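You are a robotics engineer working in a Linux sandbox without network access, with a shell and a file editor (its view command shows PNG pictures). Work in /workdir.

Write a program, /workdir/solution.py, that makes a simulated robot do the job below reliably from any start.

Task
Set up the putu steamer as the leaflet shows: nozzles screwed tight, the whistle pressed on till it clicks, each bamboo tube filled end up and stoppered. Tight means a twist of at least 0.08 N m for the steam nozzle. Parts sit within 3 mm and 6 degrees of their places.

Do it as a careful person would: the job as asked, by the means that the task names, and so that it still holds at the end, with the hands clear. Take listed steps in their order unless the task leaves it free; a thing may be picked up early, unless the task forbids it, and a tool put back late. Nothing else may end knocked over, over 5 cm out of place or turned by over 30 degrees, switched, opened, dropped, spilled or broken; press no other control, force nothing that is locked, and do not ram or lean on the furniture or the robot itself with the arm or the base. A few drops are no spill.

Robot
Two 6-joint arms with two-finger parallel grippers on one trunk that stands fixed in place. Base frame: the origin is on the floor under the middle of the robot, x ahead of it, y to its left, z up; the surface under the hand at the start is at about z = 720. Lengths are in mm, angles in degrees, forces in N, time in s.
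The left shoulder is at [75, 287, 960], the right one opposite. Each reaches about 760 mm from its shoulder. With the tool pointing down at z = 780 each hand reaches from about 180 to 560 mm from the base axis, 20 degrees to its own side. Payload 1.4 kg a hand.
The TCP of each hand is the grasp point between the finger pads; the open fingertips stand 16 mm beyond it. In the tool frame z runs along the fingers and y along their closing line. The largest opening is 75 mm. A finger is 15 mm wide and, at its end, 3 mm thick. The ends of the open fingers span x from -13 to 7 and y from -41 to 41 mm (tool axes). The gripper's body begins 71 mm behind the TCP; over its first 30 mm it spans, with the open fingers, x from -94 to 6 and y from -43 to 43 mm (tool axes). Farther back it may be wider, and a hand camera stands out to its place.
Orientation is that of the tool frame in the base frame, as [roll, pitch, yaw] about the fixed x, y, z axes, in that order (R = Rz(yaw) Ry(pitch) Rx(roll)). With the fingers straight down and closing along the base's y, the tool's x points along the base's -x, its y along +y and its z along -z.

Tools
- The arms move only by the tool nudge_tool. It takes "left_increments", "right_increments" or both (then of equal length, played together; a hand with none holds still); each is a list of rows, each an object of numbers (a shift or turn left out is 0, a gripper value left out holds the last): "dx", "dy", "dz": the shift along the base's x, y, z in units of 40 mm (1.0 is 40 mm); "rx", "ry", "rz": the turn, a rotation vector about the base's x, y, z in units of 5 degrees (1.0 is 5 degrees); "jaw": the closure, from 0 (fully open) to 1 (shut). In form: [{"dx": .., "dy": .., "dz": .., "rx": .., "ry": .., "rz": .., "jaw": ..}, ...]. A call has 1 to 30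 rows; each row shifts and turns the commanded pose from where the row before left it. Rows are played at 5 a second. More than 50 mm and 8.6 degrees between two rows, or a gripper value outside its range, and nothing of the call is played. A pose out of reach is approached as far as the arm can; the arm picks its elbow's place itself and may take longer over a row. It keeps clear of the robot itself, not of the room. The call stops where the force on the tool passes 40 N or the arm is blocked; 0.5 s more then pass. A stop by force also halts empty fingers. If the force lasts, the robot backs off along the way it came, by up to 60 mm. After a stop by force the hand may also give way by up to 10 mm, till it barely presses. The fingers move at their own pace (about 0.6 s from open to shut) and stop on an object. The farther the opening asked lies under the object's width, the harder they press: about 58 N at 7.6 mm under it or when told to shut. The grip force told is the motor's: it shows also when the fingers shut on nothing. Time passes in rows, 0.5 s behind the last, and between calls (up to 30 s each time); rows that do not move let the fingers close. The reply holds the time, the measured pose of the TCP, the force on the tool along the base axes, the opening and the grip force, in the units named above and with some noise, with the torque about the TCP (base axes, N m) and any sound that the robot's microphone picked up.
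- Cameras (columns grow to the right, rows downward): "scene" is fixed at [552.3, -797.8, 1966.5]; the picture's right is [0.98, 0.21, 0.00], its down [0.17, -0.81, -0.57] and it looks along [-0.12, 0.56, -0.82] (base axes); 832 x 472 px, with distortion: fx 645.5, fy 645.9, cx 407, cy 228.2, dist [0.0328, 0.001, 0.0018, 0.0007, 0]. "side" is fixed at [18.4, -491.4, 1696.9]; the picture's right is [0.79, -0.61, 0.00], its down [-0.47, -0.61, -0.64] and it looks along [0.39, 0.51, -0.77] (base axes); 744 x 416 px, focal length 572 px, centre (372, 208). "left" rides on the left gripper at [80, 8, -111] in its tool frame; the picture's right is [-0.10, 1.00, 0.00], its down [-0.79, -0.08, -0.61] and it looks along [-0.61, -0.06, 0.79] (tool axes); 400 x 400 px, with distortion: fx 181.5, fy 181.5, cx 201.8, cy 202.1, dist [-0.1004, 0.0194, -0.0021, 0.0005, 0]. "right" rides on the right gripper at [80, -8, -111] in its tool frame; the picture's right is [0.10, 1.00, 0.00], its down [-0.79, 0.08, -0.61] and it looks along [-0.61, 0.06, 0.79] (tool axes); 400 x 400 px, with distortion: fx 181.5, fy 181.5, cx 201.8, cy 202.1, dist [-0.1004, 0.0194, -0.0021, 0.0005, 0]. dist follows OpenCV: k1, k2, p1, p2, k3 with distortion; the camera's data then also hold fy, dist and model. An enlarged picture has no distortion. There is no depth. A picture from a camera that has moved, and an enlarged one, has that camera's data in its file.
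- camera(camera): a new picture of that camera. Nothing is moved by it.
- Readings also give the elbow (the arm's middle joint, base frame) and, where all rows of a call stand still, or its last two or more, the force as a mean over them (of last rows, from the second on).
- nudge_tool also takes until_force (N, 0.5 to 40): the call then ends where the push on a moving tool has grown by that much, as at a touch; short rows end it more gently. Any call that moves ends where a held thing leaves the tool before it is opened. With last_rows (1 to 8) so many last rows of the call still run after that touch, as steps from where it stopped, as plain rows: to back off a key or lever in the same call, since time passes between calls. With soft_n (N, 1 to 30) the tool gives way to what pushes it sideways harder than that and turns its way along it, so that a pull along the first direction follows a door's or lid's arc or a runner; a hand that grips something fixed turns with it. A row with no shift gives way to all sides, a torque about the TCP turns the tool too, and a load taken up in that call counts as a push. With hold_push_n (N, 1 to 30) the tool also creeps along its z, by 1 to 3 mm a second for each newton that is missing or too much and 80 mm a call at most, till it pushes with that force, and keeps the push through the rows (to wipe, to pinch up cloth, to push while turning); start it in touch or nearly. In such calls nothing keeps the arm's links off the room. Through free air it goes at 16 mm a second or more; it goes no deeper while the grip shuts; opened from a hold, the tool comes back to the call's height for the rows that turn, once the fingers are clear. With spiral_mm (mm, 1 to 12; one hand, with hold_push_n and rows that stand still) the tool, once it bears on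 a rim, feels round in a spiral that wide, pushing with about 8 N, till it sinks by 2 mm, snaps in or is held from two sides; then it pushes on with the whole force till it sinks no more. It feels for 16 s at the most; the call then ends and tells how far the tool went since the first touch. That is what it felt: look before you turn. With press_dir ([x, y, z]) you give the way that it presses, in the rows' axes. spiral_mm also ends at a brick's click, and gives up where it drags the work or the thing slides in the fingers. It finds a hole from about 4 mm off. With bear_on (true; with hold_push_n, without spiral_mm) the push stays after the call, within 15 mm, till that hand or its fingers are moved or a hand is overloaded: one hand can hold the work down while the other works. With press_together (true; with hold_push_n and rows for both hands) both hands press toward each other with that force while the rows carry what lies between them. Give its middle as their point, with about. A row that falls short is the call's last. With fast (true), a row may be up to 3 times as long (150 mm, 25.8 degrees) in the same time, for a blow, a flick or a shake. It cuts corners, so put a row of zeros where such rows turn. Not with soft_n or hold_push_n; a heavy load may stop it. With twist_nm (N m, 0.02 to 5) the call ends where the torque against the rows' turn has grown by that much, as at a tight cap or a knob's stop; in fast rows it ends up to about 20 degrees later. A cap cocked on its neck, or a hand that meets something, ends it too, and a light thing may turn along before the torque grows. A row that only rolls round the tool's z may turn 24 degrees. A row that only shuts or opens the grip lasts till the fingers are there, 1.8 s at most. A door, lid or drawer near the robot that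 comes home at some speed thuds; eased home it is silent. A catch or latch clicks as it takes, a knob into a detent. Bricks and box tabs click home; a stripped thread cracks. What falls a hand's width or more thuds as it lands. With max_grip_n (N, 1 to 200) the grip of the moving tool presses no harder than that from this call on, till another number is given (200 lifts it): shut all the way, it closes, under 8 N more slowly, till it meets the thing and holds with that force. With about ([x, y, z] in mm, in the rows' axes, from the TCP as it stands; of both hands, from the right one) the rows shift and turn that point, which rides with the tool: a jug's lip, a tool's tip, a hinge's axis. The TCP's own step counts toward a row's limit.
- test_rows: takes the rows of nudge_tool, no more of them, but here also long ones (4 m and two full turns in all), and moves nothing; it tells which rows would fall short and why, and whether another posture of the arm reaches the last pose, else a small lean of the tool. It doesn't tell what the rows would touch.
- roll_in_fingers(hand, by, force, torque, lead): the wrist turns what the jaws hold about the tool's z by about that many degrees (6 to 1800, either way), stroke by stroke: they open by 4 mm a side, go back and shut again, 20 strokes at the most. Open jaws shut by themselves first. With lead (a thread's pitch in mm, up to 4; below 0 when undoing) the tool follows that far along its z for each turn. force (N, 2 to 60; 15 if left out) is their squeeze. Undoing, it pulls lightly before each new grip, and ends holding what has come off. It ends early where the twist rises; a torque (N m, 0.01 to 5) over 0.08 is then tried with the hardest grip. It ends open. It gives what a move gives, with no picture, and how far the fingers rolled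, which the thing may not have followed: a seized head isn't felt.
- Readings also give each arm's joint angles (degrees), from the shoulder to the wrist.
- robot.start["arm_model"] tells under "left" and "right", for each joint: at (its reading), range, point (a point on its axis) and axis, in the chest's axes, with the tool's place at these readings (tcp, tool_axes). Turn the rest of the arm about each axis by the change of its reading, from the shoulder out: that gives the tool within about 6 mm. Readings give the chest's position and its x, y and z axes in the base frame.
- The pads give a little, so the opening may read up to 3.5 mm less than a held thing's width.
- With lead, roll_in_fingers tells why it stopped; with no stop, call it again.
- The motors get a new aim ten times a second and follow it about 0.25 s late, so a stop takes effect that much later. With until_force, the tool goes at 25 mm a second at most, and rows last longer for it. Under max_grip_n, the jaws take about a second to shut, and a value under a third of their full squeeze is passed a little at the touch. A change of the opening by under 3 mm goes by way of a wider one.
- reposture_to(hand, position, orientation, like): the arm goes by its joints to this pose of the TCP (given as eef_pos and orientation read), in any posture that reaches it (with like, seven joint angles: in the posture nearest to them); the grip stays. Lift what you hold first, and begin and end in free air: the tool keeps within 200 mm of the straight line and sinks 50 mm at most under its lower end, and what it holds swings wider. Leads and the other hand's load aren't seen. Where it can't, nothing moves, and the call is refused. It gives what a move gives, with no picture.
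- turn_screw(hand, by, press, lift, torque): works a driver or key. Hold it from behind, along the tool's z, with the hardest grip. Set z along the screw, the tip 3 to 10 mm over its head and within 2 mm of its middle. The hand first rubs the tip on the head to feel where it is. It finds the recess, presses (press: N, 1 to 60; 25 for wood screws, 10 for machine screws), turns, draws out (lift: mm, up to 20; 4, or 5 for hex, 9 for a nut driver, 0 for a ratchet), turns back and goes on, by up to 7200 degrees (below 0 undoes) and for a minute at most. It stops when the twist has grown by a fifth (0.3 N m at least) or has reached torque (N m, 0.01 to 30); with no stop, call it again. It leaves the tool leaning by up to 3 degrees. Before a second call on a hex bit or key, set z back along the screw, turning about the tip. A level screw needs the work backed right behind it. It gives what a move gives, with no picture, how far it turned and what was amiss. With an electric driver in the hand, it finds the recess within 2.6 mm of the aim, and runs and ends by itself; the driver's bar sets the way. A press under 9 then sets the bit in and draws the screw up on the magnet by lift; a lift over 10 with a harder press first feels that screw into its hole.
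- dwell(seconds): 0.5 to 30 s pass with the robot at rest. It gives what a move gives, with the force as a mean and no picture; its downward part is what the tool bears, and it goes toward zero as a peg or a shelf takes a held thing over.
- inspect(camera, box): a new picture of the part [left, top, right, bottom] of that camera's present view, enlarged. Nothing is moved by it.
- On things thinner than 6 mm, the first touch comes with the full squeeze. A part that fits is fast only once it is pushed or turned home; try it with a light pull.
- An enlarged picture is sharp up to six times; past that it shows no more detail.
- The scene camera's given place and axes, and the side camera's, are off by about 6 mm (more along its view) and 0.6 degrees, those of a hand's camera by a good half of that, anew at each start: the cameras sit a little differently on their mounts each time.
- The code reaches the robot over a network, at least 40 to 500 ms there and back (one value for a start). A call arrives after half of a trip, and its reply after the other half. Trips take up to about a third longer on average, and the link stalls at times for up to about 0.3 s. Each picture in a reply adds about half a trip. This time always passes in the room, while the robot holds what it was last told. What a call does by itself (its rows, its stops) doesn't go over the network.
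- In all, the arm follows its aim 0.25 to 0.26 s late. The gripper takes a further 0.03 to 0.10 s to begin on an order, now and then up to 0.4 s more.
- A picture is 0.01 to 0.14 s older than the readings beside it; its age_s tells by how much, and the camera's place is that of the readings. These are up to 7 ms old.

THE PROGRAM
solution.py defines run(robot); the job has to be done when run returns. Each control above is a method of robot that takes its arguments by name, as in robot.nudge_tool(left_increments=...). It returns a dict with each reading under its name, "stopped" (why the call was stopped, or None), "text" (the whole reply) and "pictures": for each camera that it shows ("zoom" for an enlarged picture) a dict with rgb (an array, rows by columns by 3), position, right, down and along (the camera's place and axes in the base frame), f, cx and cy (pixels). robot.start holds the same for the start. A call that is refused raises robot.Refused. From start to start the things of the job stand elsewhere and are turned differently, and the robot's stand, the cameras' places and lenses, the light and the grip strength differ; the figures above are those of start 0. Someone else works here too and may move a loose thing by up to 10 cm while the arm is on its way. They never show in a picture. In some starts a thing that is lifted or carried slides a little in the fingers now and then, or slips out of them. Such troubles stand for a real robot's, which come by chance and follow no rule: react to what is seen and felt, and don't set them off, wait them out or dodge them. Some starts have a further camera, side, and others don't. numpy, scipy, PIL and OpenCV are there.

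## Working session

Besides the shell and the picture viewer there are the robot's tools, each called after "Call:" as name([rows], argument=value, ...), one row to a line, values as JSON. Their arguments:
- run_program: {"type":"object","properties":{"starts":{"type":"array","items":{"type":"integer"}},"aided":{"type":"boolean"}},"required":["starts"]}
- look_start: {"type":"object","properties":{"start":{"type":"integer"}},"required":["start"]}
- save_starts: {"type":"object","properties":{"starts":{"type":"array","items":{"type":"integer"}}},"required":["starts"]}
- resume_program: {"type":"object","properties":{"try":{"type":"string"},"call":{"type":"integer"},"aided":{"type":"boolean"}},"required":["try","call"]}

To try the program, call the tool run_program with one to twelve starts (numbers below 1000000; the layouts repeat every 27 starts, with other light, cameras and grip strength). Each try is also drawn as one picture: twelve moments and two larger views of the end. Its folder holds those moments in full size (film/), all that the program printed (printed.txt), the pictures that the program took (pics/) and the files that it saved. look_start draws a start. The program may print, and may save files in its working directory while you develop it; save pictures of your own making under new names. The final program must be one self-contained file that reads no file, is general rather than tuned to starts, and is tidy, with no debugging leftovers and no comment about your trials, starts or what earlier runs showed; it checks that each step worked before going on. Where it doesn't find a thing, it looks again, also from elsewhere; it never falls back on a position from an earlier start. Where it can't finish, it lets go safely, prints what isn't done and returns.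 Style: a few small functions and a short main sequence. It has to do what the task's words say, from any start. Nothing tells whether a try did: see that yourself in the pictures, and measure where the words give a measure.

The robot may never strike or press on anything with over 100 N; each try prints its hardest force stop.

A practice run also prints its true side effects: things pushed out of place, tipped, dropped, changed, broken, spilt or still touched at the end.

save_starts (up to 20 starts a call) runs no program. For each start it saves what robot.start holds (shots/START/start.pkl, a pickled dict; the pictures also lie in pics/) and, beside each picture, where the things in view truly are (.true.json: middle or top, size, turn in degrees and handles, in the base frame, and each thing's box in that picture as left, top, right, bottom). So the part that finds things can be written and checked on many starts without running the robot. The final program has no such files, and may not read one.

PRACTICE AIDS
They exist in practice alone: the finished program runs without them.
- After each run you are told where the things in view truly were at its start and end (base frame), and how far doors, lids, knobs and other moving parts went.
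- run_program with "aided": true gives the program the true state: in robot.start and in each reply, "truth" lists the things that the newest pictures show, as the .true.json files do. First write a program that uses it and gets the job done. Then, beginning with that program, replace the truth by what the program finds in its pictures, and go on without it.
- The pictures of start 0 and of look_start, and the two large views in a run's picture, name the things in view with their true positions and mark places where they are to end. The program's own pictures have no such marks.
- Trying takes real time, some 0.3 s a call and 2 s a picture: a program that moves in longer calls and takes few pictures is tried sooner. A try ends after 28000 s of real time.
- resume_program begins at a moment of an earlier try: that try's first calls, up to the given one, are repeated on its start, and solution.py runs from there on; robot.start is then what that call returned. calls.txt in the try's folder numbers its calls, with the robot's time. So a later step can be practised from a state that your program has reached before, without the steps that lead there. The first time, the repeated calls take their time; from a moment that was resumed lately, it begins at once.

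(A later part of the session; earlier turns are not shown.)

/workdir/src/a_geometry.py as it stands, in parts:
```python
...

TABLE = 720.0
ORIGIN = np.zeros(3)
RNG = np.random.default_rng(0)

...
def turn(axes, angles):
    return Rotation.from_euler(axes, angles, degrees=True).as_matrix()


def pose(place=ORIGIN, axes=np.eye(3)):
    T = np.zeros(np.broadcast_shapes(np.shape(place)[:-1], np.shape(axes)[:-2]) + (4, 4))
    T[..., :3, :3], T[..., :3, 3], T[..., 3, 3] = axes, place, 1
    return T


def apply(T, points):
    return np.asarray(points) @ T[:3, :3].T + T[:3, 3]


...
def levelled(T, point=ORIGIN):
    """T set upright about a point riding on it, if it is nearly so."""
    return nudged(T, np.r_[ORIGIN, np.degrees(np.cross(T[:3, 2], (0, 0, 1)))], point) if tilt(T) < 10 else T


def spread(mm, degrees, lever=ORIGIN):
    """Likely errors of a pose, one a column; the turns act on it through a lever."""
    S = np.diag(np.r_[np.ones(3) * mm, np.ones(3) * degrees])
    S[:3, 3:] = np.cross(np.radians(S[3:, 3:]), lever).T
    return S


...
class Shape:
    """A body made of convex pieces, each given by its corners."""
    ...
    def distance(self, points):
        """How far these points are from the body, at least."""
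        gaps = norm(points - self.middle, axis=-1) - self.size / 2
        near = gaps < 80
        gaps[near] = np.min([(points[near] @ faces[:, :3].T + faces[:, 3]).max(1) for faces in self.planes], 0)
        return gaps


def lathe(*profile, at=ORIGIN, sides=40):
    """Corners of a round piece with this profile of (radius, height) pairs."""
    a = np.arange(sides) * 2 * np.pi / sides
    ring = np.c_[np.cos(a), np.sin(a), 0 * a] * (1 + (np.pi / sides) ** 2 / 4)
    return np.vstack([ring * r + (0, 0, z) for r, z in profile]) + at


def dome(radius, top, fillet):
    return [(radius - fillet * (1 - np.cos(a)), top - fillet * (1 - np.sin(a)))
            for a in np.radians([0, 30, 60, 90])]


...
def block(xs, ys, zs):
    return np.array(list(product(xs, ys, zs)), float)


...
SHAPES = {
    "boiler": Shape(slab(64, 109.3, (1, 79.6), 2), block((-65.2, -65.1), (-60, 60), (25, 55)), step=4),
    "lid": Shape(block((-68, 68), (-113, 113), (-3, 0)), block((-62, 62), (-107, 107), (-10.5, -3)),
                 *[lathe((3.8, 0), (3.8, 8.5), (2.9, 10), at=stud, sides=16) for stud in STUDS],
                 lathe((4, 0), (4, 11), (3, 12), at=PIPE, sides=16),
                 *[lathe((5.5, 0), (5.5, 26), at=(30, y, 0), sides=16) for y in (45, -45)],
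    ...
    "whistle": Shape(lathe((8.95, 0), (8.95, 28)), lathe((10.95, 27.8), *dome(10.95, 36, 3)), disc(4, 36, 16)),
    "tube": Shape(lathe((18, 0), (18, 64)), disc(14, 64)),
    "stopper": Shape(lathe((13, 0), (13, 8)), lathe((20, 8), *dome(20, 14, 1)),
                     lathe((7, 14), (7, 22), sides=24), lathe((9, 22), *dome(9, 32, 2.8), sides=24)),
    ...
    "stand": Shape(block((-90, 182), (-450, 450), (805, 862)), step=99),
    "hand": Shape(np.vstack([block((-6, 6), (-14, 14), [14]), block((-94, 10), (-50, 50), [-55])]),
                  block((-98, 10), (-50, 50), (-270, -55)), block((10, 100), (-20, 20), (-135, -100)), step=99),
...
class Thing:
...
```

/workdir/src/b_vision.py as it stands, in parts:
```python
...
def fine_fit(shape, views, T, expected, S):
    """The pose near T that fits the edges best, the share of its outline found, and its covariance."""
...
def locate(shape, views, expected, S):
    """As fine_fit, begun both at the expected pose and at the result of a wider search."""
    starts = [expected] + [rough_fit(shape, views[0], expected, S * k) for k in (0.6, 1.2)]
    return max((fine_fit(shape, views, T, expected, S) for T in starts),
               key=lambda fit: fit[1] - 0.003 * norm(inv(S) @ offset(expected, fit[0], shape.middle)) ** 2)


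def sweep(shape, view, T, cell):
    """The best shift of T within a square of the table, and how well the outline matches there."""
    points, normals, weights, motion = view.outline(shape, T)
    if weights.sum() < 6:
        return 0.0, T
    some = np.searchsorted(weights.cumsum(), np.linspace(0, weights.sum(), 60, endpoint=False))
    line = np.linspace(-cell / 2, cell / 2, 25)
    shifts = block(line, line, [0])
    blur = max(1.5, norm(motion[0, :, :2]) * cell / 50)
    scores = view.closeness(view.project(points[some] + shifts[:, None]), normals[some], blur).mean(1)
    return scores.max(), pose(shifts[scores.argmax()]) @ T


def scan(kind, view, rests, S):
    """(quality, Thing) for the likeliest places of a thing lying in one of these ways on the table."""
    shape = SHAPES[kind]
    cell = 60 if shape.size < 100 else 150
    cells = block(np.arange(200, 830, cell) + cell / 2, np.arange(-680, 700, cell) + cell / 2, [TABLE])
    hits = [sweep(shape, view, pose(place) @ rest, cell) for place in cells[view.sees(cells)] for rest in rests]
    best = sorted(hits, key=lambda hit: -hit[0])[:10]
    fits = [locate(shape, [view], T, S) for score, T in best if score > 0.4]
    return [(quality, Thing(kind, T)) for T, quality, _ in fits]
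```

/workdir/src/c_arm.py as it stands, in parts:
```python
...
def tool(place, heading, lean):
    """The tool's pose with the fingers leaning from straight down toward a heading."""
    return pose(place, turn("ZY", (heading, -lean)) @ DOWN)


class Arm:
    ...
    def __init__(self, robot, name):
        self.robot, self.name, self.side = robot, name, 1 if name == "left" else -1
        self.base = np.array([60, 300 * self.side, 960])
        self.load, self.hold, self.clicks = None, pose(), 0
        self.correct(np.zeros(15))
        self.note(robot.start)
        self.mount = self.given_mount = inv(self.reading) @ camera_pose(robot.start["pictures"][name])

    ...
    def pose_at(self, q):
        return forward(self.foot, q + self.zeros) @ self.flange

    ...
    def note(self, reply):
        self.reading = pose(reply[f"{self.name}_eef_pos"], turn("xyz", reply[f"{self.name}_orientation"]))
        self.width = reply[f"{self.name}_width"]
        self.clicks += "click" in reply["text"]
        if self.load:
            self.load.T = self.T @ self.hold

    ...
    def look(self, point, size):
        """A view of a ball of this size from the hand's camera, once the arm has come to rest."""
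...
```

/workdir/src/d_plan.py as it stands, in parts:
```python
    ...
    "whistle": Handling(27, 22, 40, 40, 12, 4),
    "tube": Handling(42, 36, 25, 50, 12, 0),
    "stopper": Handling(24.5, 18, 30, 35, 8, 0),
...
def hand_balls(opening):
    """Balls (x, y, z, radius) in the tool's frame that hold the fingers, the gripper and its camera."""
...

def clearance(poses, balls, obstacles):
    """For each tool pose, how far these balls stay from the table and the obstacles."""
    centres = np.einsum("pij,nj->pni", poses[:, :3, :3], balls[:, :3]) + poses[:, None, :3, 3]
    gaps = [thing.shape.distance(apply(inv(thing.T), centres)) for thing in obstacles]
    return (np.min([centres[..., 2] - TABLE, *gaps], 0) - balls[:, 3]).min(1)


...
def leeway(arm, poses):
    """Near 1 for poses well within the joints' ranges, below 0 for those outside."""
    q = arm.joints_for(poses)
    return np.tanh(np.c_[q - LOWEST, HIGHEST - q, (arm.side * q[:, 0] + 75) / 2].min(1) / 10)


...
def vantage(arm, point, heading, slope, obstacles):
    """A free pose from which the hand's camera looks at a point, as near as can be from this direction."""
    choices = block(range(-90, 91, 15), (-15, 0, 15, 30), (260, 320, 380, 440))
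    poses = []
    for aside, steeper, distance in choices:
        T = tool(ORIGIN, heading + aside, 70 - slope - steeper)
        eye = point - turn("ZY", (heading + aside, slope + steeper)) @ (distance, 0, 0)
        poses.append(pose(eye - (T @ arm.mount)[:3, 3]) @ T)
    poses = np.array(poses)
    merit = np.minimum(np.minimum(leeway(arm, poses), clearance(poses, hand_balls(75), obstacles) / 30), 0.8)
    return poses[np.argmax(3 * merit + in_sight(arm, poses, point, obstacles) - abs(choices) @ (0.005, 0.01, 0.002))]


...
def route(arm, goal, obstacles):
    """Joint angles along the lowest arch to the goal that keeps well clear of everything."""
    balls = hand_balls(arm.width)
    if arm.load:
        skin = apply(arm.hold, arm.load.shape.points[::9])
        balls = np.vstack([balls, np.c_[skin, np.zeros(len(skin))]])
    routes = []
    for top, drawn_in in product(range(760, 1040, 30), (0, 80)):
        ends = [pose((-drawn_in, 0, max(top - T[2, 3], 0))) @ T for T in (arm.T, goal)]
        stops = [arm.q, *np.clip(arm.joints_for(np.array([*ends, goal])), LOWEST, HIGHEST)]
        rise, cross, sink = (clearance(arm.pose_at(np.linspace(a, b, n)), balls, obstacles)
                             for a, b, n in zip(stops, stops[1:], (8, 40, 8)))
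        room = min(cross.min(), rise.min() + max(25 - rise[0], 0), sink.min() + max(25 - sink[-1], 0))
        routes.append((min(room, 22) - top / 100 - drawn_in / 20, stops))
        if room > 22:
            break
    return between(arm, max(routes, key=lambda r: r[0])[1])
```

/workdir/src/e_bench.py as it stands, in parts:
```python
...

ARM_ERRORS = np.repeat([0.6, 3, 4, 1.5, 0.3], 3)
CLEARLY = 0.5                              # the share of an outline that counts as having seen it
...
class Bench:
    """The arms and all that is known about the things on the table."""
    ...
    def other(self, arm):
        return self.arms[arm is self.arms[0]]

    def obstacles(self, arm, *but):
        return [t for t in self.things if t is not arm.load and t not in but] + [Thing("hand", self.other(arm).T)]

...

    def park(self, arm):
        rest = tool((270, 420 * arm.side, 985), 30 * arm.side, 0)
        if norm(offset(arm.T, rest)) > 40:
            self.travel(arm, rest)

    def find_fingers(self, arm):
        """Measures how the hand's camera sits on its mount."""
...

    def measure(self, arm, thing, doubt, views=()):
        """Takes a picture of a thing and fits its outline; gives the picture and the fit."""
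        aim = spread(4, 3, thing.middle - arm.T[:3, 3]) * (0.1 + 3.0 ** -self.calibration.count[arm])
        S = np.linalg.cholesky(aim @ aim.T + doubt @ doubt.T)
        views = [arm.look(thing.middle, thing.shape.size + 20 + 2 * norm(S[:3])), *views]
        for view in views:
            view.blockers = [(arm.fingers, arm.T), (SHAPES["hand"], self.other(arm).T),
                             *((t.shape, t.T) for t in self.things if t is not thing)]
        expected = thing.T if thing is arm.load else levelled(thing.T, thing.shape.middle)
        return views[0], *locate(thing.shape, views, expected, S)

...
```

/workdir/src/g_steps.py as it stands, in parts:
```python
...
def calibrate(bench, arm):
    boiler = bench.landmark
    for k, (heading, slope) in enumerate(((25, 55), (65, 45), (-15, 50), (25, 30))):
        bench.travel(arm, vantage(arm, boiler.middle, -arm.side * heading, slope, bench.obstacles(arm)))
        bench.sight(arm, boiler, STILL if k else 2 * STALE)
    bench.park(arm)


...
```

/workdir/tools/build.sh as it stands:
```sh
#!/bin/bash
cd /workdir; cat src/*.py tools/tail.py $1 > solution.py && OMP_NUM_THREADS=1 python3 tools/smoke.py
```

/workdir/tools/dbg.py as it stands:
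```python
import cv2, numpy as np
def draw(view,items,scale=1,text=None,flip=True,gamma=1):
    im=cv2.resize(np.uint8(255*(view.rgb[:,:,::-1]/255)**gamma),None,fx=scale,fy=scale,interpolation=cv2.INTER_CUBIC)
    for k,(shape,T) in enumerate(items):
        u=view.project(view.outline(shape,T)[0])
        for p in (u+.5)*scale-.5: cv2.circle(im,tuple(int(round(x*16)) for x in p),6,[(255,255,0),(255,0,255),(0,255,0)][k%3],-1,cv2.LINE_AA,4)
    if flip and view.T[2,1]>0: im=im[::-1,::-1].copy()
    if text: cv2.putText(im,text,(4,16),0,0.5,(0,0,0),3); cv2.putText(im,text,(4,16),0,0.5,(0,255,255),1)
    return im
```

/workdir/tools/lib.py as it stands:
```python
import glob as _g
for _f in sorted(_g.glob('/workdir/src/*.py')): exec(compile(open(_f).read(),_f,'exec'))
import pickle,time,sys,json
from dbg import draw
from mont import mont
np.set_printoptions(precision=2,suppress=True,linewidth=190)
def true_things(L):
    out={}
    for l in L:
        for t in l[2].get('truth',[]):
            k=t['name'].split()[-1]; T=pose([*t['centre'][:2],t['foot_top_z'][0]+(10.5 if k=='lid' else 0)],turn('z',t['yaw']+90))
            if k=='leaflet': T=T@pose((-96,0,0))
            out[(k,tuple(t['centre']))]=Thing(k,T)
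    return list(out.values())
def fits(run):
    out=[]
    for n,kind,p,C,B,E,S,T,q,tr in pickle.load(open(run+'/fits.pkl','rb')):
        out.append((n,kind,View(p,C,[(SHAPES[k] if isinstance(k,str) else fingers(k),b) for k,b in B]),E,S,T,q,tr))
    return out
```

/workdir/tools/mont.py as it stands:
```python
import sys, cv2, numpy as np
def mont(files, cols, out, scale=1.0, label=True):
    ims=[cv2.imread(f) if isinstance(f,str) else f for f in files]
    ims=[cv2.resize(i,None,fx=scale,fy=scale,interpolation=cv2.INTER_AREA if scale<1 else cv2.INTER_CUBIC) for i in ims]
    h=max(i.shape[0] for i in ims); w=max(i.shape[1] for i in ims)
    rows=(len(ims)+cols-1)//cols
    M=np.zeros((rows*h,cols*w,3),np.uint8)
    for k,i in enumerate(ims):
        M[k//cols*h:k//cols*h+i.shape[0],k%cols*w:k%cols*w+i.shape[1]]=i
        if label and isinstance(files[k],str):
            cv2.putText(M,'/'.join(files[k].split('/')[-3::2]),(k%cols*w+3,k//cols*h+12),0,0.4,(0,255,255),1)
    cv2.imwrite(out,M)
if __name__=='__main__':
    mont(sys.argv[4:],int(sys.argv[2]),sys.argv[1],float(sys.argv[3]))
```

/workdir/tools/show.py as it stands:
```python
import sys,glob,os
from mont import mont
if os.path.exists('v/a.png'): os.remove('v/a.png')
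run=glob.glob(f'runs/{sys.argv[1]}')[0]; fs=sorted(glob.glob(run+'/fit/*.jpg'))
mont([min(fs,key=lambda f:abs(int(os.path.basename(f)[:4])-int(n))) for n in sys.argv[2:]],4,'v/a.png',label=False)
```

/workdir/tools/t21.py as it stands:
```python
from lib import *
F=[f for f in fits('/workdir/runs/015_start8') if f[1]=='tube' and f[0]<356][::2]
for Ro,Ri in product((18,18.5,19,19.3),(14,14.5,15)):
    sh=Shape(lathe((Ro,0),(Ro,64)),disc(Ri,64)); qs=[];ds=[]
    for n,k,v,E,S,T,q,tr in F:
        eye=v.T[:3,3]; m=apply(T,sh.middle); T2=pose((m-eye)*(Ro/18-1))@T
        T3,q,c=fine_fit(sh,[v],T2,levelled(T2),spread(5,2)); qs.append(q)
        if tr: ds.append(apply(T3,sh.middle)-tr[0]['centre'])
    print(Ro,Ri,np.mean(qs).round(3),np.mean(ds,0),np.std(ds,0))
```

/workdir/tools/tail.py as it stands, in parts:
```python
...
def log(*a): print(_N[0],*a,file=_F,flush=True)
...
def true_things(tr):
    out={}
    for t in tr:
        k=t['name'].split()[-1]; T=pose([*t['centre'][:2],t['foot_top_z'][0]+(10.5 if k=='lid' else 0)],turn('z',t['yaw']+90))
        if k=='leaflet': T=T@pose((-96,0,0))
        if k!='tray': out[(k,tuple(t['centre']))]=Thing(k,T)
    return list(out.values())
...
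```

```bash
cd /workdir/tools && sed -i 's/product((18,18.5,19,19.3),(14,14.5,15))/product((18.6,18.7,18.8,18.9,19),(13.8,14))/' t21.py && OMP_NUM_THREADS=1 python3 t21.py; cd ..; python3 tools/show.py '015*' 228 234 240 253 346 355 359 364; L=$(ls -d runs/*|tail -1)/log.txt; awk '$1>=234 && $1<=254' $L | grep mv | cut -c1-150;  awk '$1>=345 && $1<=364' $L | grep -E "mv|see" | cut -c1-170
```

```text
18.6 13.8 0.89 [ 1.04 -1.93  1.75] [0.99 0.96 1.29]
18.6 14 0.873 [ 1.15 -1.87  1.64] [0.94 0.98 1.29]
18.7 13.8 0.903 [ 1.37 -1.74  1.48] [0.95 0.95 1.22]
18.7 14 0.896 [ 1.48 -1.68  1.38] [0.89 0.97 1.23]
18.8 13.8 0.908 [ 1.68 -1.57  1.19] [0.88 0.96 1.17]
18.8 14 0.913 [ 1.81 -1.5   1.12] [0.84 0.96 1.2 ]
18.9 13.8 0.905 [ 2.03 -1.36  0.91] [0.8  0.97 1.16]
18.9 14 0.917 [ 2.15 -1.31  0.85] [0.76 0.98 1.18]
19 13.8 0.838 [ 2.66 -0.9   0.26] [1.12 1.35 1.11]
19 14 0.873 [ 2.61 -1.01  0.39] [0.76 1.26 1.16]
237   mv r n3 [-0.2  0.7  3.5 -0.2  0.1  0.9] until=15 -> [574.5 -86.1 863.7] F[-2.7 -0.5 -0.5] M[-0.01, -0.01, -0.01] w20.1 g36.9 t381 
240   mv r n3 [-1.7 -0.1 -0.6 -0.1  0.1  0.6] until=15 -> [572.4 -86.6 862.2] F[-2.3 -0.5 -1. ] M[0.0, -0.02, -0.01] w20.1 g36.8 t383 
243   mv r n3 [ 0.3  1.   0.9  0.4 -0.   0.3] until=15 -> [572.5 -85.3 863.2] F[-0.2  0.1 -0.1] M[0.0, 0.03, -0.03] w20.1 g37.0 t385 
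246   mv r n3 [ 0.6 -0.7  0.1 -0.2 -0.1  0.4] until=15 -> [572.8 -85.7 863.5] F[-2.7 -0.6 -0.4] M[-0.05, -0.01, 0.0] w20.1 g36.7 t387 
249   mv r n6 [0 0 0 0 0 0]  -> [572.5 -85.4 863.4] F[-2.  -0.5 -0.4] M[0.0, 0.0, 0.0] w20.1 g36.8 t390 
251   mv r n3 [ 0.4 -1.5  0.1 -0.1 -0.  -0.1] until=15 -> [573.3 -86.5 863.6] F[-1.3 -0.  -0.1] M[-0.01, -0.03, -0.02] w20.1 g36.7 t392 
254   mv r n27 [ -0.1  -0.  -19.5  -0.    0.    0. ] until=5 -> [572.4 -86.6 848.3] F[-4.6 -1.2 -0.7] M[-0.07, -0.06, 0.01] w20.1 g36.6 t398 {'stopped
345   mv r n20 [ 40.5 261.1 164.    0.5  -1.7  33.3]  -> [494.   -9.2 953.8] F[-2.5 -1.7 -0.9] M[0.05, -0.04, 0.0] w16.3 g27.7 t508 
346  see stopper q0.69 at[500.  -12.4 912.3] tilt1.2 d[-0.2 -0.5 -0.3 -0.2  0.  -0.3] sd[0.3 0.3 0.2] ([498.0, -12.0, 928.0], 57.0, 2)
347  see tube q0.66 at[496.6 -14.  810. ] tilt0.4 d[-2.2 -1.7  0.8 -0.1  0.4  0.2] sd[0.3 0.2 0.4] ([500.0, -9.0, 835.0], 71.0, 0)
348   mv r n5 [ -2.4  -1.3 -11.4  -0.6   1.    0.9] until=15 -> [490.4 -11.2 942. ] F[-0.6 -0.4  0.4] M[0.04, 0.01, 0.01] w16.3 g27.9 t510 
349  see stopper q0.64 at[495.9 -14.4 900.5] tilt0.5 d[-0.2 -0.3 -0.2 -0.3 -0.  -0.3] sd[0.3 0.3 0.2] ([493.0, -13.0, 916.0], 59.0, 0)
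350  see tube q0.60 at[497.  -14.9 810.2] tilt0.3 d[ 0.4 -0.9  0.1 -0.1  0.3  0. ] sd[0.2 0.2 0.3] ([500.0, -9.0, 835.0], 71.0, 0)
351   mv r n7 [  1.1  -0.9 -22.8   0.4  -0.2   0.2] until=15 -> [490.8 -12.9 917.8] F[-0.2 -0.1  0.2] M[-0.01, 0.0, -0.06] w16.3 g28.3 t513 
352  see stopper q0.64 at[496.3 -16.3 876.6] tilt0.3 d[-0.5 -0.8  0.1  0.  -0.1  0.2] sd[0.3 0.3 0.2] ([493.0, -14.0, 892.0], 59.0, 0)
353  see tube q0.76 at[498.8 -15.  810.2] tilt1.7 d[ 0.9 -0.8 -0.   1.2 -1.1 -0. ] sd[0.2 0.2 0.3] ([500.0, -9.0, 835.0], 71.0, 0)
354   mv r n3 [ 1.3 -0.1  1.2  0.3 -0.1 -0.3] until=15 -> [491.4 -12.9 919.1] F[-0.3  0.2 -0.3] M[-0.02, -0.01, 0.02] w16.3 g28.1 t515 
355  see stopper q0.66 at[497.1 -15.8 877.5] tilt0.1 d[-0.1 -0.3 -0.4 -0.1 -0.  -0.1] sd[0.3 0.3 0.2] ([494.0, -14.0, 892.0], 59.0, 0)
356  see tube q0.75 at[498.7 -14.3 810.4] tilt1.7 d[-0.2  0.7  0.2  1.2 -1.2  0. ] sd[0.2 0.2 0.4] ([500.0, -9.0, 835.0], 71.0, 0)
357   mv r n27 [ -0.2  -0.1 -19.5   0.   -0.    0. ] until=5 -> [492.1 -11.9 909.3] F[-2.2 -1.7  0.2] M[0.0, -0.03, -0.02] w16.3 g28.2 t520 {'stopped': 'row 15 (right han
358   mv r n15 [ -0.1  -0.1 -10.1   0.    0.   -0. ] until=5 -> [492.8 -12.  909.6] F[-1.5 -1.1  0.1] M[-0.02, 0.0, -0.01] w16.3 g28.3 t522 {'stopped': 'row 5 (right hand
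359  see stopper q0.80 at[498.5 -14.5 867.8] tilt0.1 d[-0.2 -0.  -0.6 -0.1 -0.  -0. ] sd[0.3 0.3 0.2] ([495.0, -14.0, 883.0], 59.0, 1)
360  see tube q0.92 at[497.6 -14.7 811.4] tilt0.1 d[-0.4  0.2  1.   0.1  0.   0. ] sd[0.3 0.2 0.6] ([500.0, -9.0, 835.0], 71.0, 0)
361   mv r n3 [0 0 0 0 0 0] max_g=200 -> [493.1 -12.4 909.4] F[-0.4 -0.2  0.4] M[-0.02, -0.01, -0.01] w36.5 g0.1 t524 
362   mv r n8 [ 0.5  0.1 35.  -0.  -0.  -0. ]  -> [493.8 -11.2 940.9] F[-0.1 -0.  -1.1] M[0.02, -0.02, 0.01] w36.5 g0.1 t526 
363  see tube q0.86 at[497.6 -14.8 813.1] tilt0.1 d[-0.  -0.1  1.8  0.1 -0.1  0. ] sd[0.4 0.4 0.9] ([500.0, -9.0, 835.0], 71.0, 0)
364  see stopper q0.87 at[502.7 -10.1 860.8] tilt0.5 d[ 4.2  4.5 -7.  -0.4  0.2  0.2] sd[0.4 0.4 0.4] ([500.0, -8.0, 875.0], 58.0, 0)
```

View /workdir/v/a.png

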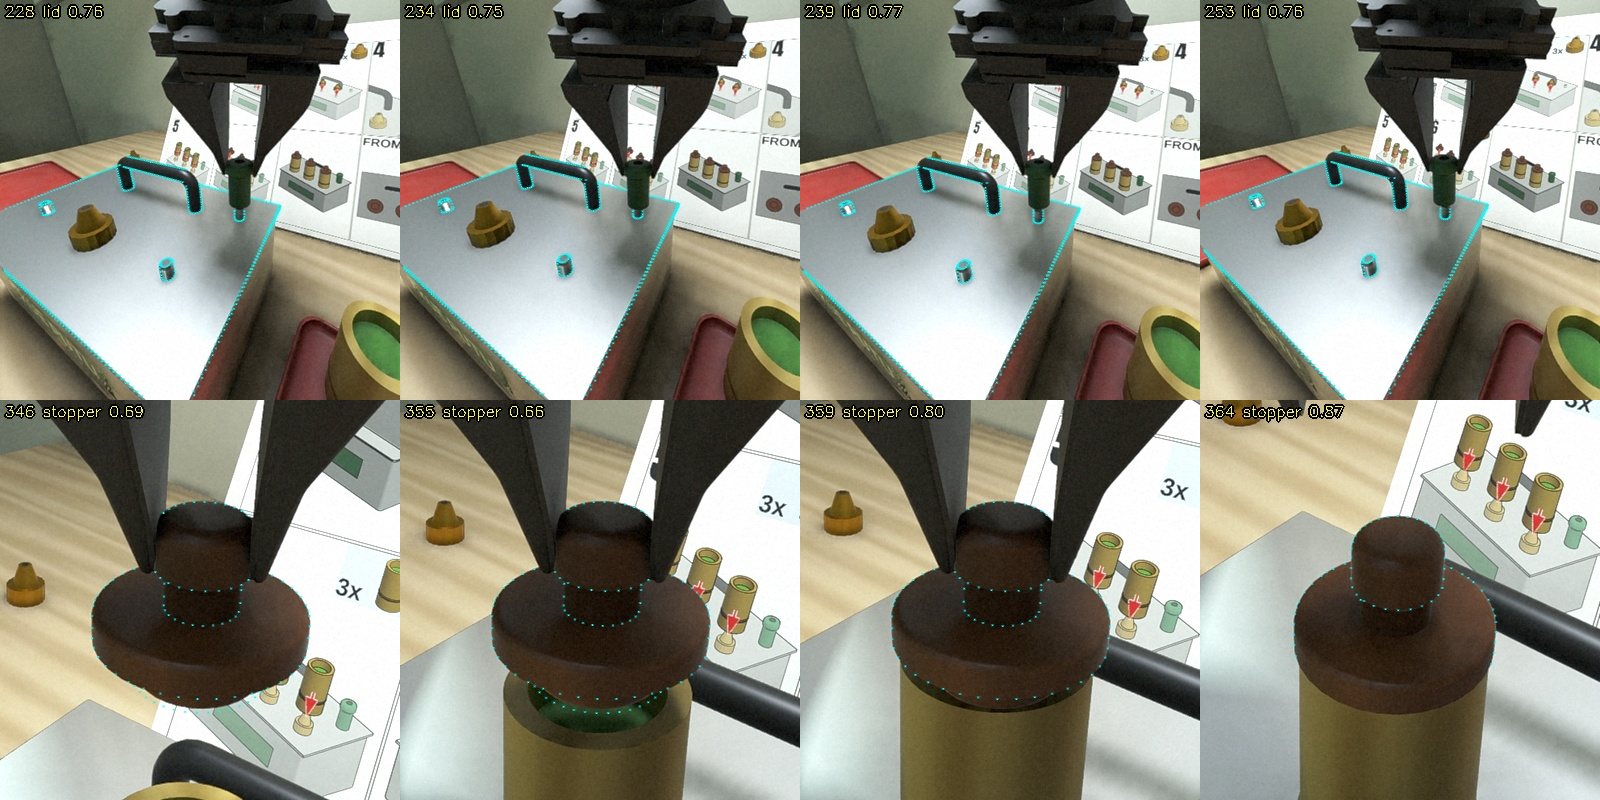

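```bash
cd /workdir/tools && cat > t22.py <<'E'
from lib import *
from scipy.optimize import minimize
A=fits('/workdir/runs/015_start8')
def test(kind,sh,F):
    qs=[];ds=[]
    for n,k,v,E,S,T,q,tr in F:
        T3,q,c=fine_fit(sh,[v],T,levelled(T),spread(5,2)); qs.append(q)
        if tr: ds.append(apply(T3,sh.middle)-tr[0]['centre'])
    return np.mean(qs).round(3),np.mean(ds,0),np.std(ds,0)
F=[f for f in A if f[1]=='stopper']
for rb,rt,R,fl in [(13,13,20,0),(12,13,20,0),(11,13,20,0),(10,13,20,0),(12,12,20,0),(11,13,20,1),(11,13,19.9,1),(11,13,19.9,0),(11.5,13,19.9,.6),(10.5,13,19.9,.6)]:
    sh=Shape(lathe((rb, 0),(rt,2), (rt, 8)), lathe((R-fl, 8),(R,8+fl+.01), *dome(R, 14, 1)),lathe((7, 14), (7, 22), sides=24), lathe((9, 22), *dome(9, 32, 2.8), sides=24))
    print(rb,rt,R,fl,*test('stopper',sh,F))
for k in('nozzle','whistle','lid'): print(k,*test(k,SHAPES[k],[f for f in A if f[1]==k][-25:]))
E
OMP_NUM_THREADS=1 python3 t22.py
```

```text
13 13 20 0 0.771 [ 2.95 -0.97 -1.61] [0.41 0.86 2.06]
12 13 20 0 0.834 [ 3.09 -0.89 -1.68] [0.4  0.85 2.04]
11 13 20 0 0.798 [ 2.89 -0.98 -1.59] [0.49 0.85 2.06]
10 13 20 0 0.806 [ 3.   -0.93 -1.63] [0.41 0.85 2.05]
12 12 20 0 0.834 [ 3.09 -0.89 -1.68] [0.4  0.85 2.04]
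11 13 20 1 0.698 [ 2.25 -1.32 -1.31] [0.71 1.11 2.18]
11 13 19.9 1 0.697 [ 1.8  -1.42 -1.  ] [0.73 1.1  2.02]
11 13 19.9 0 0.807 [ 2.44 -1.2  -1.27] [0.5  0.95 2.08]
11.5 13 19.9 0.6 0.749 [ 2.1  -1.27 -1.08] [0.48 0.94 1.98]
10.5 13 19.9 0.6 0.716 [ 1.74 -1.52 -0.92] [0.62 1.16 2.09]
nozzle 0.772 [ 3.96 -0.94  1.94] [0.78 1.07 0.55]
whistle 0.891 [ 1.63 -1.05  0.81] [1.91 1.24 1.18]
lid 0.76 [ 3.22  0.12 -0.67] [0.71 0.81 0.73]
```

```bash
cd /workdir && sed -i 's/"tube": Shape(lathe((18, 0), (18, 64))/"tube": Shape(lathe((18.9, 0), (18.9, 64))/; s/"stopper": Shape(lathe((13, 0), (13, 8))/"stopper": Shape(lathe((12, 0), (12, 8))/' src/a_geometry.py && sed -i 's/"tube": Handling(42, 36,/"tube": Handling(42, 38,/' src/d_plan.py && cat tools/t8.py tools/dbg.py tools/mont.py && python3 -c "
import pickle,numpy as np
L=pickle.load(open('runs/008_start2/log.pkl','rb'))
for l in L:
    p=l[2].get('pictures',{})
    if p: print(l[0],l[1],{k:(v['rgb'].shape,round(v['f']),np.round(v['position'])) for k,v in p.items()})
"
```

```text
from lib import *
for s in sys.argv[1:]:
    L=pickle.load(open(f'runs/008_start{s}/log.pkl','rb')); TR=true_things(L)
    V=[View(r['pictures']['zoom'],camera_pose(r['pictures']['zoom'])) for n,k,r,st,tg in L if tg=='scene' and n=='inspect']
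    out=[f'== {s}']
    for kind in ['boiler','lid','tray','leaflet','nozzle','whistle','tube','stopper']:
        t0=time.time(); big=SHAPES[kind].size>100
        rests=[pose((0,0,17 if kind=='lid' else 0),turn('z',a)) for a in range(-20,21,4)] if big else [pose((0,0,2))]
        F=sorted([(q,t,v) for v in (V[:1] if big else V[1:]) for q,t in scan(kind,v,rests,spread((4,4,6),(.6,.6,2)) if big else spread(2,.5))],key=lambda x:-x[0]); K=[]
        for q,t,v in F:
            if all(norm(t.middle-o.middle)>SHAPES[kind].size/2 for _,o,_ in K): K.append((q,t,v))
        def err(t): return min([norm(t.middle-o.middle) for o in TR if o.kind==kind],default=-1)
        out.append(f'{kind} {time.time()-t0:.1f}s '+' '.join(f"{q:.2f}({err(t):.0f})" if err(t)<35 else f"[{q:.2f}]" for q,t,v in K[:6]))
    print('\n'.join(out))
import cv2, numpy as np
def draw(view,items,scale=1,text=None,flip=True,gamma=1):
    im=cv2.resize(np.uint8(255*(view.rgb[:,:,::-1]/255)**gamma),None,fx=scale,fy=scale,interpolation=cv2.INTER_CUBIC)
    for k,(shape,T) in enumerate(items):
        u=view.project(view.outline(shape,T)[0])
        for p in (u+.5)*scale-.5: cv2.circle(im,tuple(int(round(x*16)) for x in p),6,[(255,255,0),(255,0,255),(0,255,0)][k%3],-1,cv2.LINE_AA,4)
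    if flip and view.T[2,1]>0: im=im[::-1,::-1].copy()
    if text: cv2.putText(im,text,(4,16),0,0.5,(0,0,0),3); cv2.putText(im,text,(4,16),0,0.5,(0,255,255),1)
    return im
import sys, cv2, numpy as np
def mont(files, cols, out, scale=1.0, label=True):
    ims=[cv2.imread(f) if isinstance(f,str) else f for f in files]
    ims=[cv2.resize(i,None,fx=scale,fy=scale,interpolation=cv2.INTER_AREA if scale<1 else cv2.INTER_CUBIC) for i in ims]
    h=max(i.shape[0] for i in ims); w=max(i.shape[1] for i in ims)
    rows=(len(ims)+cols-1)//cols
    M=np.zeros((rows*h,cols*w,3),np.uint8)
    for k,i in enumerate(ims):
        M[k//cols*h:k//cols*h+i.shape[0],k%cols*w:k%cols*w+i.shape[1]]=i
        if label and isinstance(files[k],str):
            cv2.putText(M,'/'.join(files[k].split('/')[-3::2]),(k%cols*w+3,k//cols*h+12),0,0.4,(0,255,255),1)
    cv2.imwrite(out,M)
if __name__=='__main__':
    mont(sys.argv[4:],int(sys.argv[2]),sys.argv[1],float(sys.argv[3]))
start {} {'scene': ((472, 832, 3), 597, array([-105.,  423., 1650.])), 'right': ((400, 400, 3), 182, array([ 230., -254., 1132.])), 'left': ((400, 400, 3), 182, array([ 218.,  406., 1062.])), 'side': ((416, 744, 3), 354, array([ 642.,  652., 1622.]))}
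inspect {'camera': 'left', 'box': [110, 110, 290, 290]} {'zoom': ((400, 400, 3), 383, array([ 212.,  380., 1095.]))}
inspect {'camera': 'right', 'box': [110, 110, 290, 290]} {'zoom': ((400, 400, 3), 383, array([ 213., -379., 1096.]))}
inspect {'camera': 'scene', 'box': [0, 0, 832, 472]} {'zoom': ((474, 832, 3), 603, array([-105.,  423., 1650.]))}
inspect {'camera': 'scene', 'box': [0, 0, 332, 188]} {'zoom': ((474, 832, 3), 1510, array([-105.,  423., 1650.]))}
inspect {'camera': 'scene', 'box': [0, 141, 332, 330]} {'zoom': ((474, 832, 3), 1499, array([-105.,  423., 1650.]))}
inspect {'camera': 'scene', 'box': [0, 283, 332, 472]} {'zoom': ((474, 832, 3), 1502, array([-105.,  423., 1650.]))}
inspect {'camera': 'scene', 'box': [249, 0, 582, 188]} {'zoom': ((474, 832, 3), 1496, array([-105.,  423., 1650.]))}
inspect {'camera': 'scene', 'box': [249, 141, 582, 330]} {'zoom': ((474, 832, 3), 1497, array([-105.,  423., 1650.]))}
inspect {'camera': 'scene', 'box': [249, 283, 582, 472]} {'zoom': ((474, 832, 3), 1497, array([-105.,  423., 1650.]))}
inspect {'camera': 'scene', 'box': [499, 0, 832, 188]} {'zoom': ((474, 832, 3), 1511, array([-105.,  423., 1650.]))}
inspect {'camera': 'scene', 'box': [499, 141, 832, 330]} {'zoom': ((474, 832, 3), 1500, array([-105.,  423., 1650.]))}
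inspect {'camera': 'scene', 'box': [499, 283, 832, 472]} {'zoom': ((474, 832, 3), 1502, array([-105.,  423., 1650.]))}
inspect {'camera': 'left', 'box': [0, 0, 400, 400]} {'zoom': ((400, 400, 3), 158, array([ 269.,  363., 1081.]))}
inspect {'camera': 'left', 'box': [0, 0, 220, 220]} {'zoom': ((400, 400, 3), 291, array([ 269.,  363., 1081.]))}
inspect {'camera': 'left', 'box': [180, 0, 400, 220]} {'zoom': ((400, 400, 3), 292, array([ 269.,  363., 1081.]))}
inspect {'camera': 'left', 'box': [90, 20, 310, 240]} {'zoom': ((400, 400, 3), 293, array([ 269.,  363., 1081.]))}
inspect {'camera': 'left', 'box': [0, 0, 400, 400]} {'zoom': ((400, 400, 3), 158, array([ 264.,  211., 1081.]))}
inspect {'camera': 'left', 'box': [0, 0, 220, 220]} {'zoom': ((400, 400, 3), 291, array([ 264.,  211., 1081.]))}
inspect {'camera': 'left', 'box': [180, 0, 400, 220]} {'zoom': ((400, 400, 3), 292, array([ 264.,  211., 1081.]))}
inspect {'camera': 'left', 'box': [90, 20, 310, 240]} {'zoom': ((400, 400, 3), 293, array([ 264.,  211., 1081.]))}
inspect {'camera': 'left', 'box': [119, 104, 287, 271]} {'zoom': ((400, 400, 3), 412, array([342., 226., 964.]))}
inspect {'camera': 'left', 'box': [80, 26, 318, 264]} {'zoom': ((400, 400, 3), 271, array([350.,  70., 945.]))}
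inspect {'camera': 'right', 'box': [0, 0, 400, 400]} {'zoom': ((400, 400, 3), 158, array([ 272., -365., 1080.]))}
inspect {'camera': 'right', 'box': [0, 0, 220, 220]} {'zoom': ((400, 400, 3), 291, array([ 272., -365., 1080.]))}
inspect {'camera': 'right', 'box': [180, 0, 400, 220]} {'zoom': ((400, 400, 3), 292, array([ 272., -365., 1080.]))}
inspect {'camera': 'right', 'box': [90, 20, 310, 240]} {'zoom': ((400, 400, 3), 293, array([ 272., -365., 1080.]))}
inspect {'camera': 'right', 'box': [0, 0, 400, 400]} {'zoom': ((400, 400, 3), 158, array([ 264., -212., 1080.]))}
inspect {'camera': 'right', 'box': [0, 0, 220, 220]} {'zoom': ((400, 400, 3), 291, array([ 264., -212., 1080.]))}
inspect {'camera': 'right', 'box': [180, 0, 400, 220]} {'zoom': ((400, 400, 3), 292, array([ 264., -212., 1080.]))}
inspect {'camera': 'right', 'box': [90, 20, 310, 240]} {'zoom': ((400, 400, 3), 293, array([ 264., -212., 1080.]))}
inspect {'camera': 'right', 'box': [115, 104, 283, 272]} {'zoom': ((400, 400, 3), 411, array([ 342., -242.,  963.]))}
inspect {'camera': 'right', 'box': [84, 22, 326, 264]} {'zoom': ((400, 400, 3), 266, array([355., -86., 945.]))}
```

```bash
cd /workdir && cat > tools/t23.py <<'E'
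from lib import *
ims=[]
for s in (2,9):
    L=pickle.load(open(f'/workdir/runs/008_start{s}/log.pkl','rb'))
    V=[r['pictures']['zoom'] for n,k,r,st,tg in L if tg=='survey' and n=='inspect']
    ims+=[V[i]['rgb'][::-1,::-1,::-1] for i in (0,7,8,11)]
mont(ims,4,'/workdir/v/a.png',0.9)
E
cd tools && python3 t23.py
```

```text
(no output)
```

View /workdir/v/a.png

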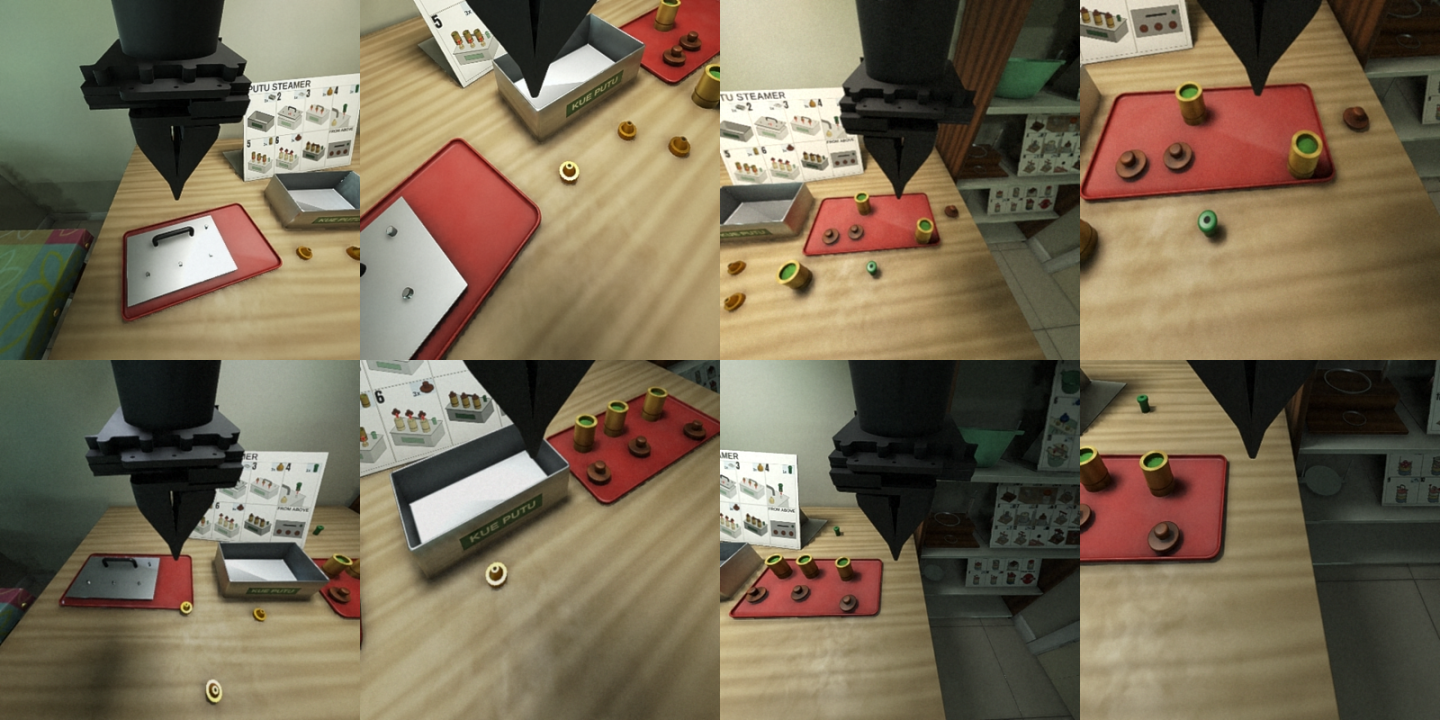

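```bash
cd /workdir && python3 - <<'E'
import re
def sub(f,a,b):
    s=open(f).read(); assert a in s,(f,a); open(f,'w').write(s.replace(a,b))
s=open('src/b_vision.py').read()
s=s[:s.index('def scan(')]+'''def scan(kind, view, centre, tile, rests):
    """(quality, Thing) for the likeliest places of a thing that rests on a square tile of the table."""
    shape, line = SHAPES[kind], np.array([-1, 0, 1]) * tile / 3
    hits = [sweep(shape, view, pose(centre + cell) @ rest, tile / 3) for cell in block(line, line, [0]) for rest in rests]
    best = sorted(hits, key=lambda hit: -hit[0])[:4]
    fits = [locate(shape, [view], T, spread(2 + shape.size / 60, 2)) for score, T in best if score > 0.4]
    return [(quality, Thing(kind, T)) for T, quality, _ in fits]


'''
open('src/b_vision.py','w').write(s)
sub('src/b_vision.py','''    line = np.linspace(-cell / 2, cell / 2, 25)
    shifts = block(line, line, [0])
    blur = max(1.5, norm(motion[0, :, :2]) * cell / 50)''','''    line = np.linspace(-cell / 2, cell / 2, 27)
    shifts = block(line, line, [0])
    blur = max(1.5, norm(motion[0, :, :2]) * cell / 50)''')
sub('src/c_arm.py','self.load, self.hold, self.clicks = None, pose(), 0','self.load, self.hold, self.heard = None, pose(), ""')
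sub('src/c_arm.py','self.clicks += "click" in reply["text"]','self.heard += str(reply.get("heard") or "")')
sub('src/e_bench.py','''    def park(self, arm):
        rest = tool((270, 420 * arm.side, 985), 30 * arm.side, 0)
''','''    def park(self, arm, lookout=LOOKOUTS[0]):
        x, y, heading, lean = lookout
        rest = tool((x, y * arm.side, 1000), heading * arm.side, lean)
''')
sub('src/e_bench.py','''ARM_ERRORS = ''','''LOOKOUTS = [(320, 330, 0, 12), (380, 500, -35, 12), (400, 110, 35, 12), (460, 330, 0, -10)]
ARM_ERRORS = ''')
sub('src/e_bench.py','''    def measure(self, arm, thing, doubt, views=()):''','''    def blockers(self, arm, but=None):
        return [(arm.fingers, arm.T), (SHAPES["wrist"], arm.T), (SHAPES["hand"], self.other(arm).T),
                *((t.shape, t.T) for t in self.things if t is not but)]

    def measure(self, arm, thing, doubt, views=()):''')
sub('src/e_bench.py','''            view.blockers = [(arm.fingers, arm.T), (SHAPES["hand"], self.other(arm).T),
                             *((t.shape, t.T) for t in self.things if t is not thing)]
''','''            view.blockers = self.blockers(arm, thing)
''')
sub('src/a_geometry.py','''    "hand": Shape(''','''    "wrist": Shape(block((-90, 0), (-35, 35), (-270, -90)), step=99),
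    "hand": Shape(''')
open('src/f_survey.py','w').write('''# ---------------------------------------------------------------- finding things

COUNTS = {"boiler": 1, "leaflet": 1, "lid": 1, "nozzle": 3, "whistle": 1, "tube": 3, "stopper": 3}
SMALL = ("nozzle", "whistle", "tube", "stopper")


def rests(kind):
    """The poses in which a thing may stand on a spot of the table."""
    yaws, heights = {"boiler": (range(-42, 43, 6), (-25, 0, 25)), "leaflet": (range(-30, 31, 3), [0]),
                     "lid": (range(0, 360, 6), [14])}.get(kind, ([0], [2]))
    return [pose((0, 0, height), turn("z", yaw)) for yaw, height in product(yaws, heights)]


def apart(thing, others):
    return all(t.shape.distance(apply(inv(t.T), [thing.middle])) > 8 for t in others)


def sightings(bench, arm, kinds):
    """(quality, Thing) for what one hand's camera sees of these kinds, each looked at closely."""
    size = max(SHAPES[kind].size for kind in kinds)
    tile, guesses, seen = 200 if size < 100 else 300, [], []
    for corner in block(range(200, 800, tile), range(-100, 700 - tile // 2, tile), [TABLE]):
        centre = (corner + (tile / 2, tile / 2, 0)) * (1, arm.side, 1)
        view = arm.look(centre + SHAPES[kinds[0]].middle, 1.3 * tile + size)
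        view.blockers = bench.blockers(arm)
        for kind in kinds:
            guesses += scan(kind, view, centre, tile, rests(kind))
    for quality, thing in sorted(guesses, key=lambda guess: -guess[0]):
        rivals = [t for _, t in seen if t.kind == thing.kind]
        if quality > 0.4 and len(rivals) < COUNTS[thing.kind] + 2 and apart(thing, bench.things + rivals):
            _, thing.T, quality, _ = bench.measure(arm, thing, spread(2 + size / 60, 2))
            seen.append((quality, thing))
    return seen


def search(bench, kinds):
    """Looks from one place after another until all things of these kinds are known."""
    def missing():
        return [kind for kind in kinds if sum(t.kind == kind for t in bench.things) < COUNTS[kind]]

    for lookout in LOOKOUTS:
        if not missing():
            break
        for arm in bench.arms:
            bench.park(arm, lookout)
        seen = [found for arm in bench.arms for found in sightings(bench, arm, missing())]
        for quality, thing in sorted(seen, key=lambda found: -found[0]):
            if quality > 0.6 and thing.kind in missing() and apart(thing, bench.things):
                bench.things.append(thing)


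''')
open('tools/x3.py','w').write('''_TILES=[]
_scan=scan
def scan(kind,v,centre,tile,rests):
    _TILES.append((_N[0],kind,dict(rgb=v.rgb,f=v.f,cx=v.centre[0]+.5,cy=v.centre[1]+.5),v.T,[(([k for k,x in SHAPES.items() if x is s]+[round(2*abs(s.corners[0,1]))])[0],B) for s,B in v.blockers],centre,tile))
    return _scan(kind,v,centre,tile,rests)
_s=sightings
def sightings(bench,arm,kinds):
    seen=_s(bench,arm,kinds)
    def err(t): return min([norm(t.middle-o.middle) for o in TR if o.kind==t.kind],default=-1)
    log('SEEN',arm.name[0],*[f"{t.kind[:2]}{q:.2f}({err(t):.0f})" if err(t)<(60 if t.kind=='boiler' else 20) else f"[{t.kind[:2]}{q:.2f}]" for q,t in seen]); return seen
def experiment(robot):
    global TR; TR=true_things(robot.start['truth'])
    try:
        bench=Bench(robot)
        for arm in bench.arms: bench.park(arm); bench.find_fingers(arm)
        search(bench,['boiler']); boiler=bench.things[-1]; bench.landmark=boiler; bench.steamer=[boiler]
        for arm in bench.arms: calibrate(bench,arm)
        del LOOKOUTS[2:]
        for kinds in(['leaflet'],['lid'],SMALL): search(bench,kinds)
        log('FOUND',len(bench.things)-1)
    finally: pickle.dump((_TILES,robot.start['truth']),open('tiles.pkl','wb'))
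''')
E
cat src/g_steps.py | sed -n 17,25p
```

```text
def calibrate(bench, arm):
    boiler = bench.landmark
    for k, (heading, slope) in enumerate(((25, 55), (65, 45), (-15, 50), (25, 30))):
        bench.travel(arm, vantage(arm, boiler.middle, -arm.side * heading, slope, bench.obstacles(arm)))
        bench.sight(arm, boiler, STILL if k else 2 * STALE)
    bench.park(arm)


def take(bench, part, leg):
```

```bash
cd /workdir && cat > tools/ed.py <<'E'
def sub(f,a,b):
    f='/workdir/'+f; s=open(f).read(); assert s.count(a)==1,(f,a,s.count(a)); open(f,'w').write(s.replace(a,b))
def redef(f,start,end,new):
    f='/workdir/'+f; s=open(f).read(); i=s.index(start); j=s.index(end,i+1) if end else len(s); open(f,'w').write(s[:i]+new+s[j:])
E
cd tools && python3 - <<'E'
from ed import *
sub('src/a_geometry.py','TABLE = 720.0\n','TABLE = 720.0\nCLUTTER = TABLE + 70    # no loose part stands taller\n')
sub('src/d_plan.py','def clearance(poses, balls, obstacles):\n    """For each tool pose, how far these balls stay from the table and the obstacles."""','def clearance(poses, balls, obstacles, floor=TABLE):\n    """For each tool pose, how far these balls stay from the floor and the obstacles."""')
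sub('src/d_plan.py','centres[..., 2] - TABLE','centres[..., 2] - floor')
sub('src/d_plan.py','''    merit = np.minimum(np.minimum(leeway(arm, poses), clearance(poses, hand_balls(75), obstacles) / 30), 0.8)
''','''    room = clearance(poses, hand_balls(75), obstacles, CLUTTER)
    merit = np.minimum(np.minimum(leeway(arm, poses), room / 40), 0.8)
''')
sub('src/d_plan.py','range(760, 1040, 30)','range(800, 1040, 20)')
sub('src/d_plan.py','''        rise, cross, sink = (clearance(arm.pose_at(np.linspace(a, b, n)), balls, obstacles)
                             for a, b, n in zip(stops, stops[1:], (8, 40, 8)))''','''        rise, cross, sink = (clearance(arm.pose_at(np.linspace(a, b, n)), balls, obstacles, floor)
                             for a, b, n, floor in zip(stops, stops[1:], (8, 40, 8), (TABLE, CLUTTER, TABLE)))''')
E
cd .. && time tools/build.sh tools/x3.py
```

```text
138 END cpu 75.123554574
real	1m16.082s
user	1m14.831s
sys	0m0.386s
```

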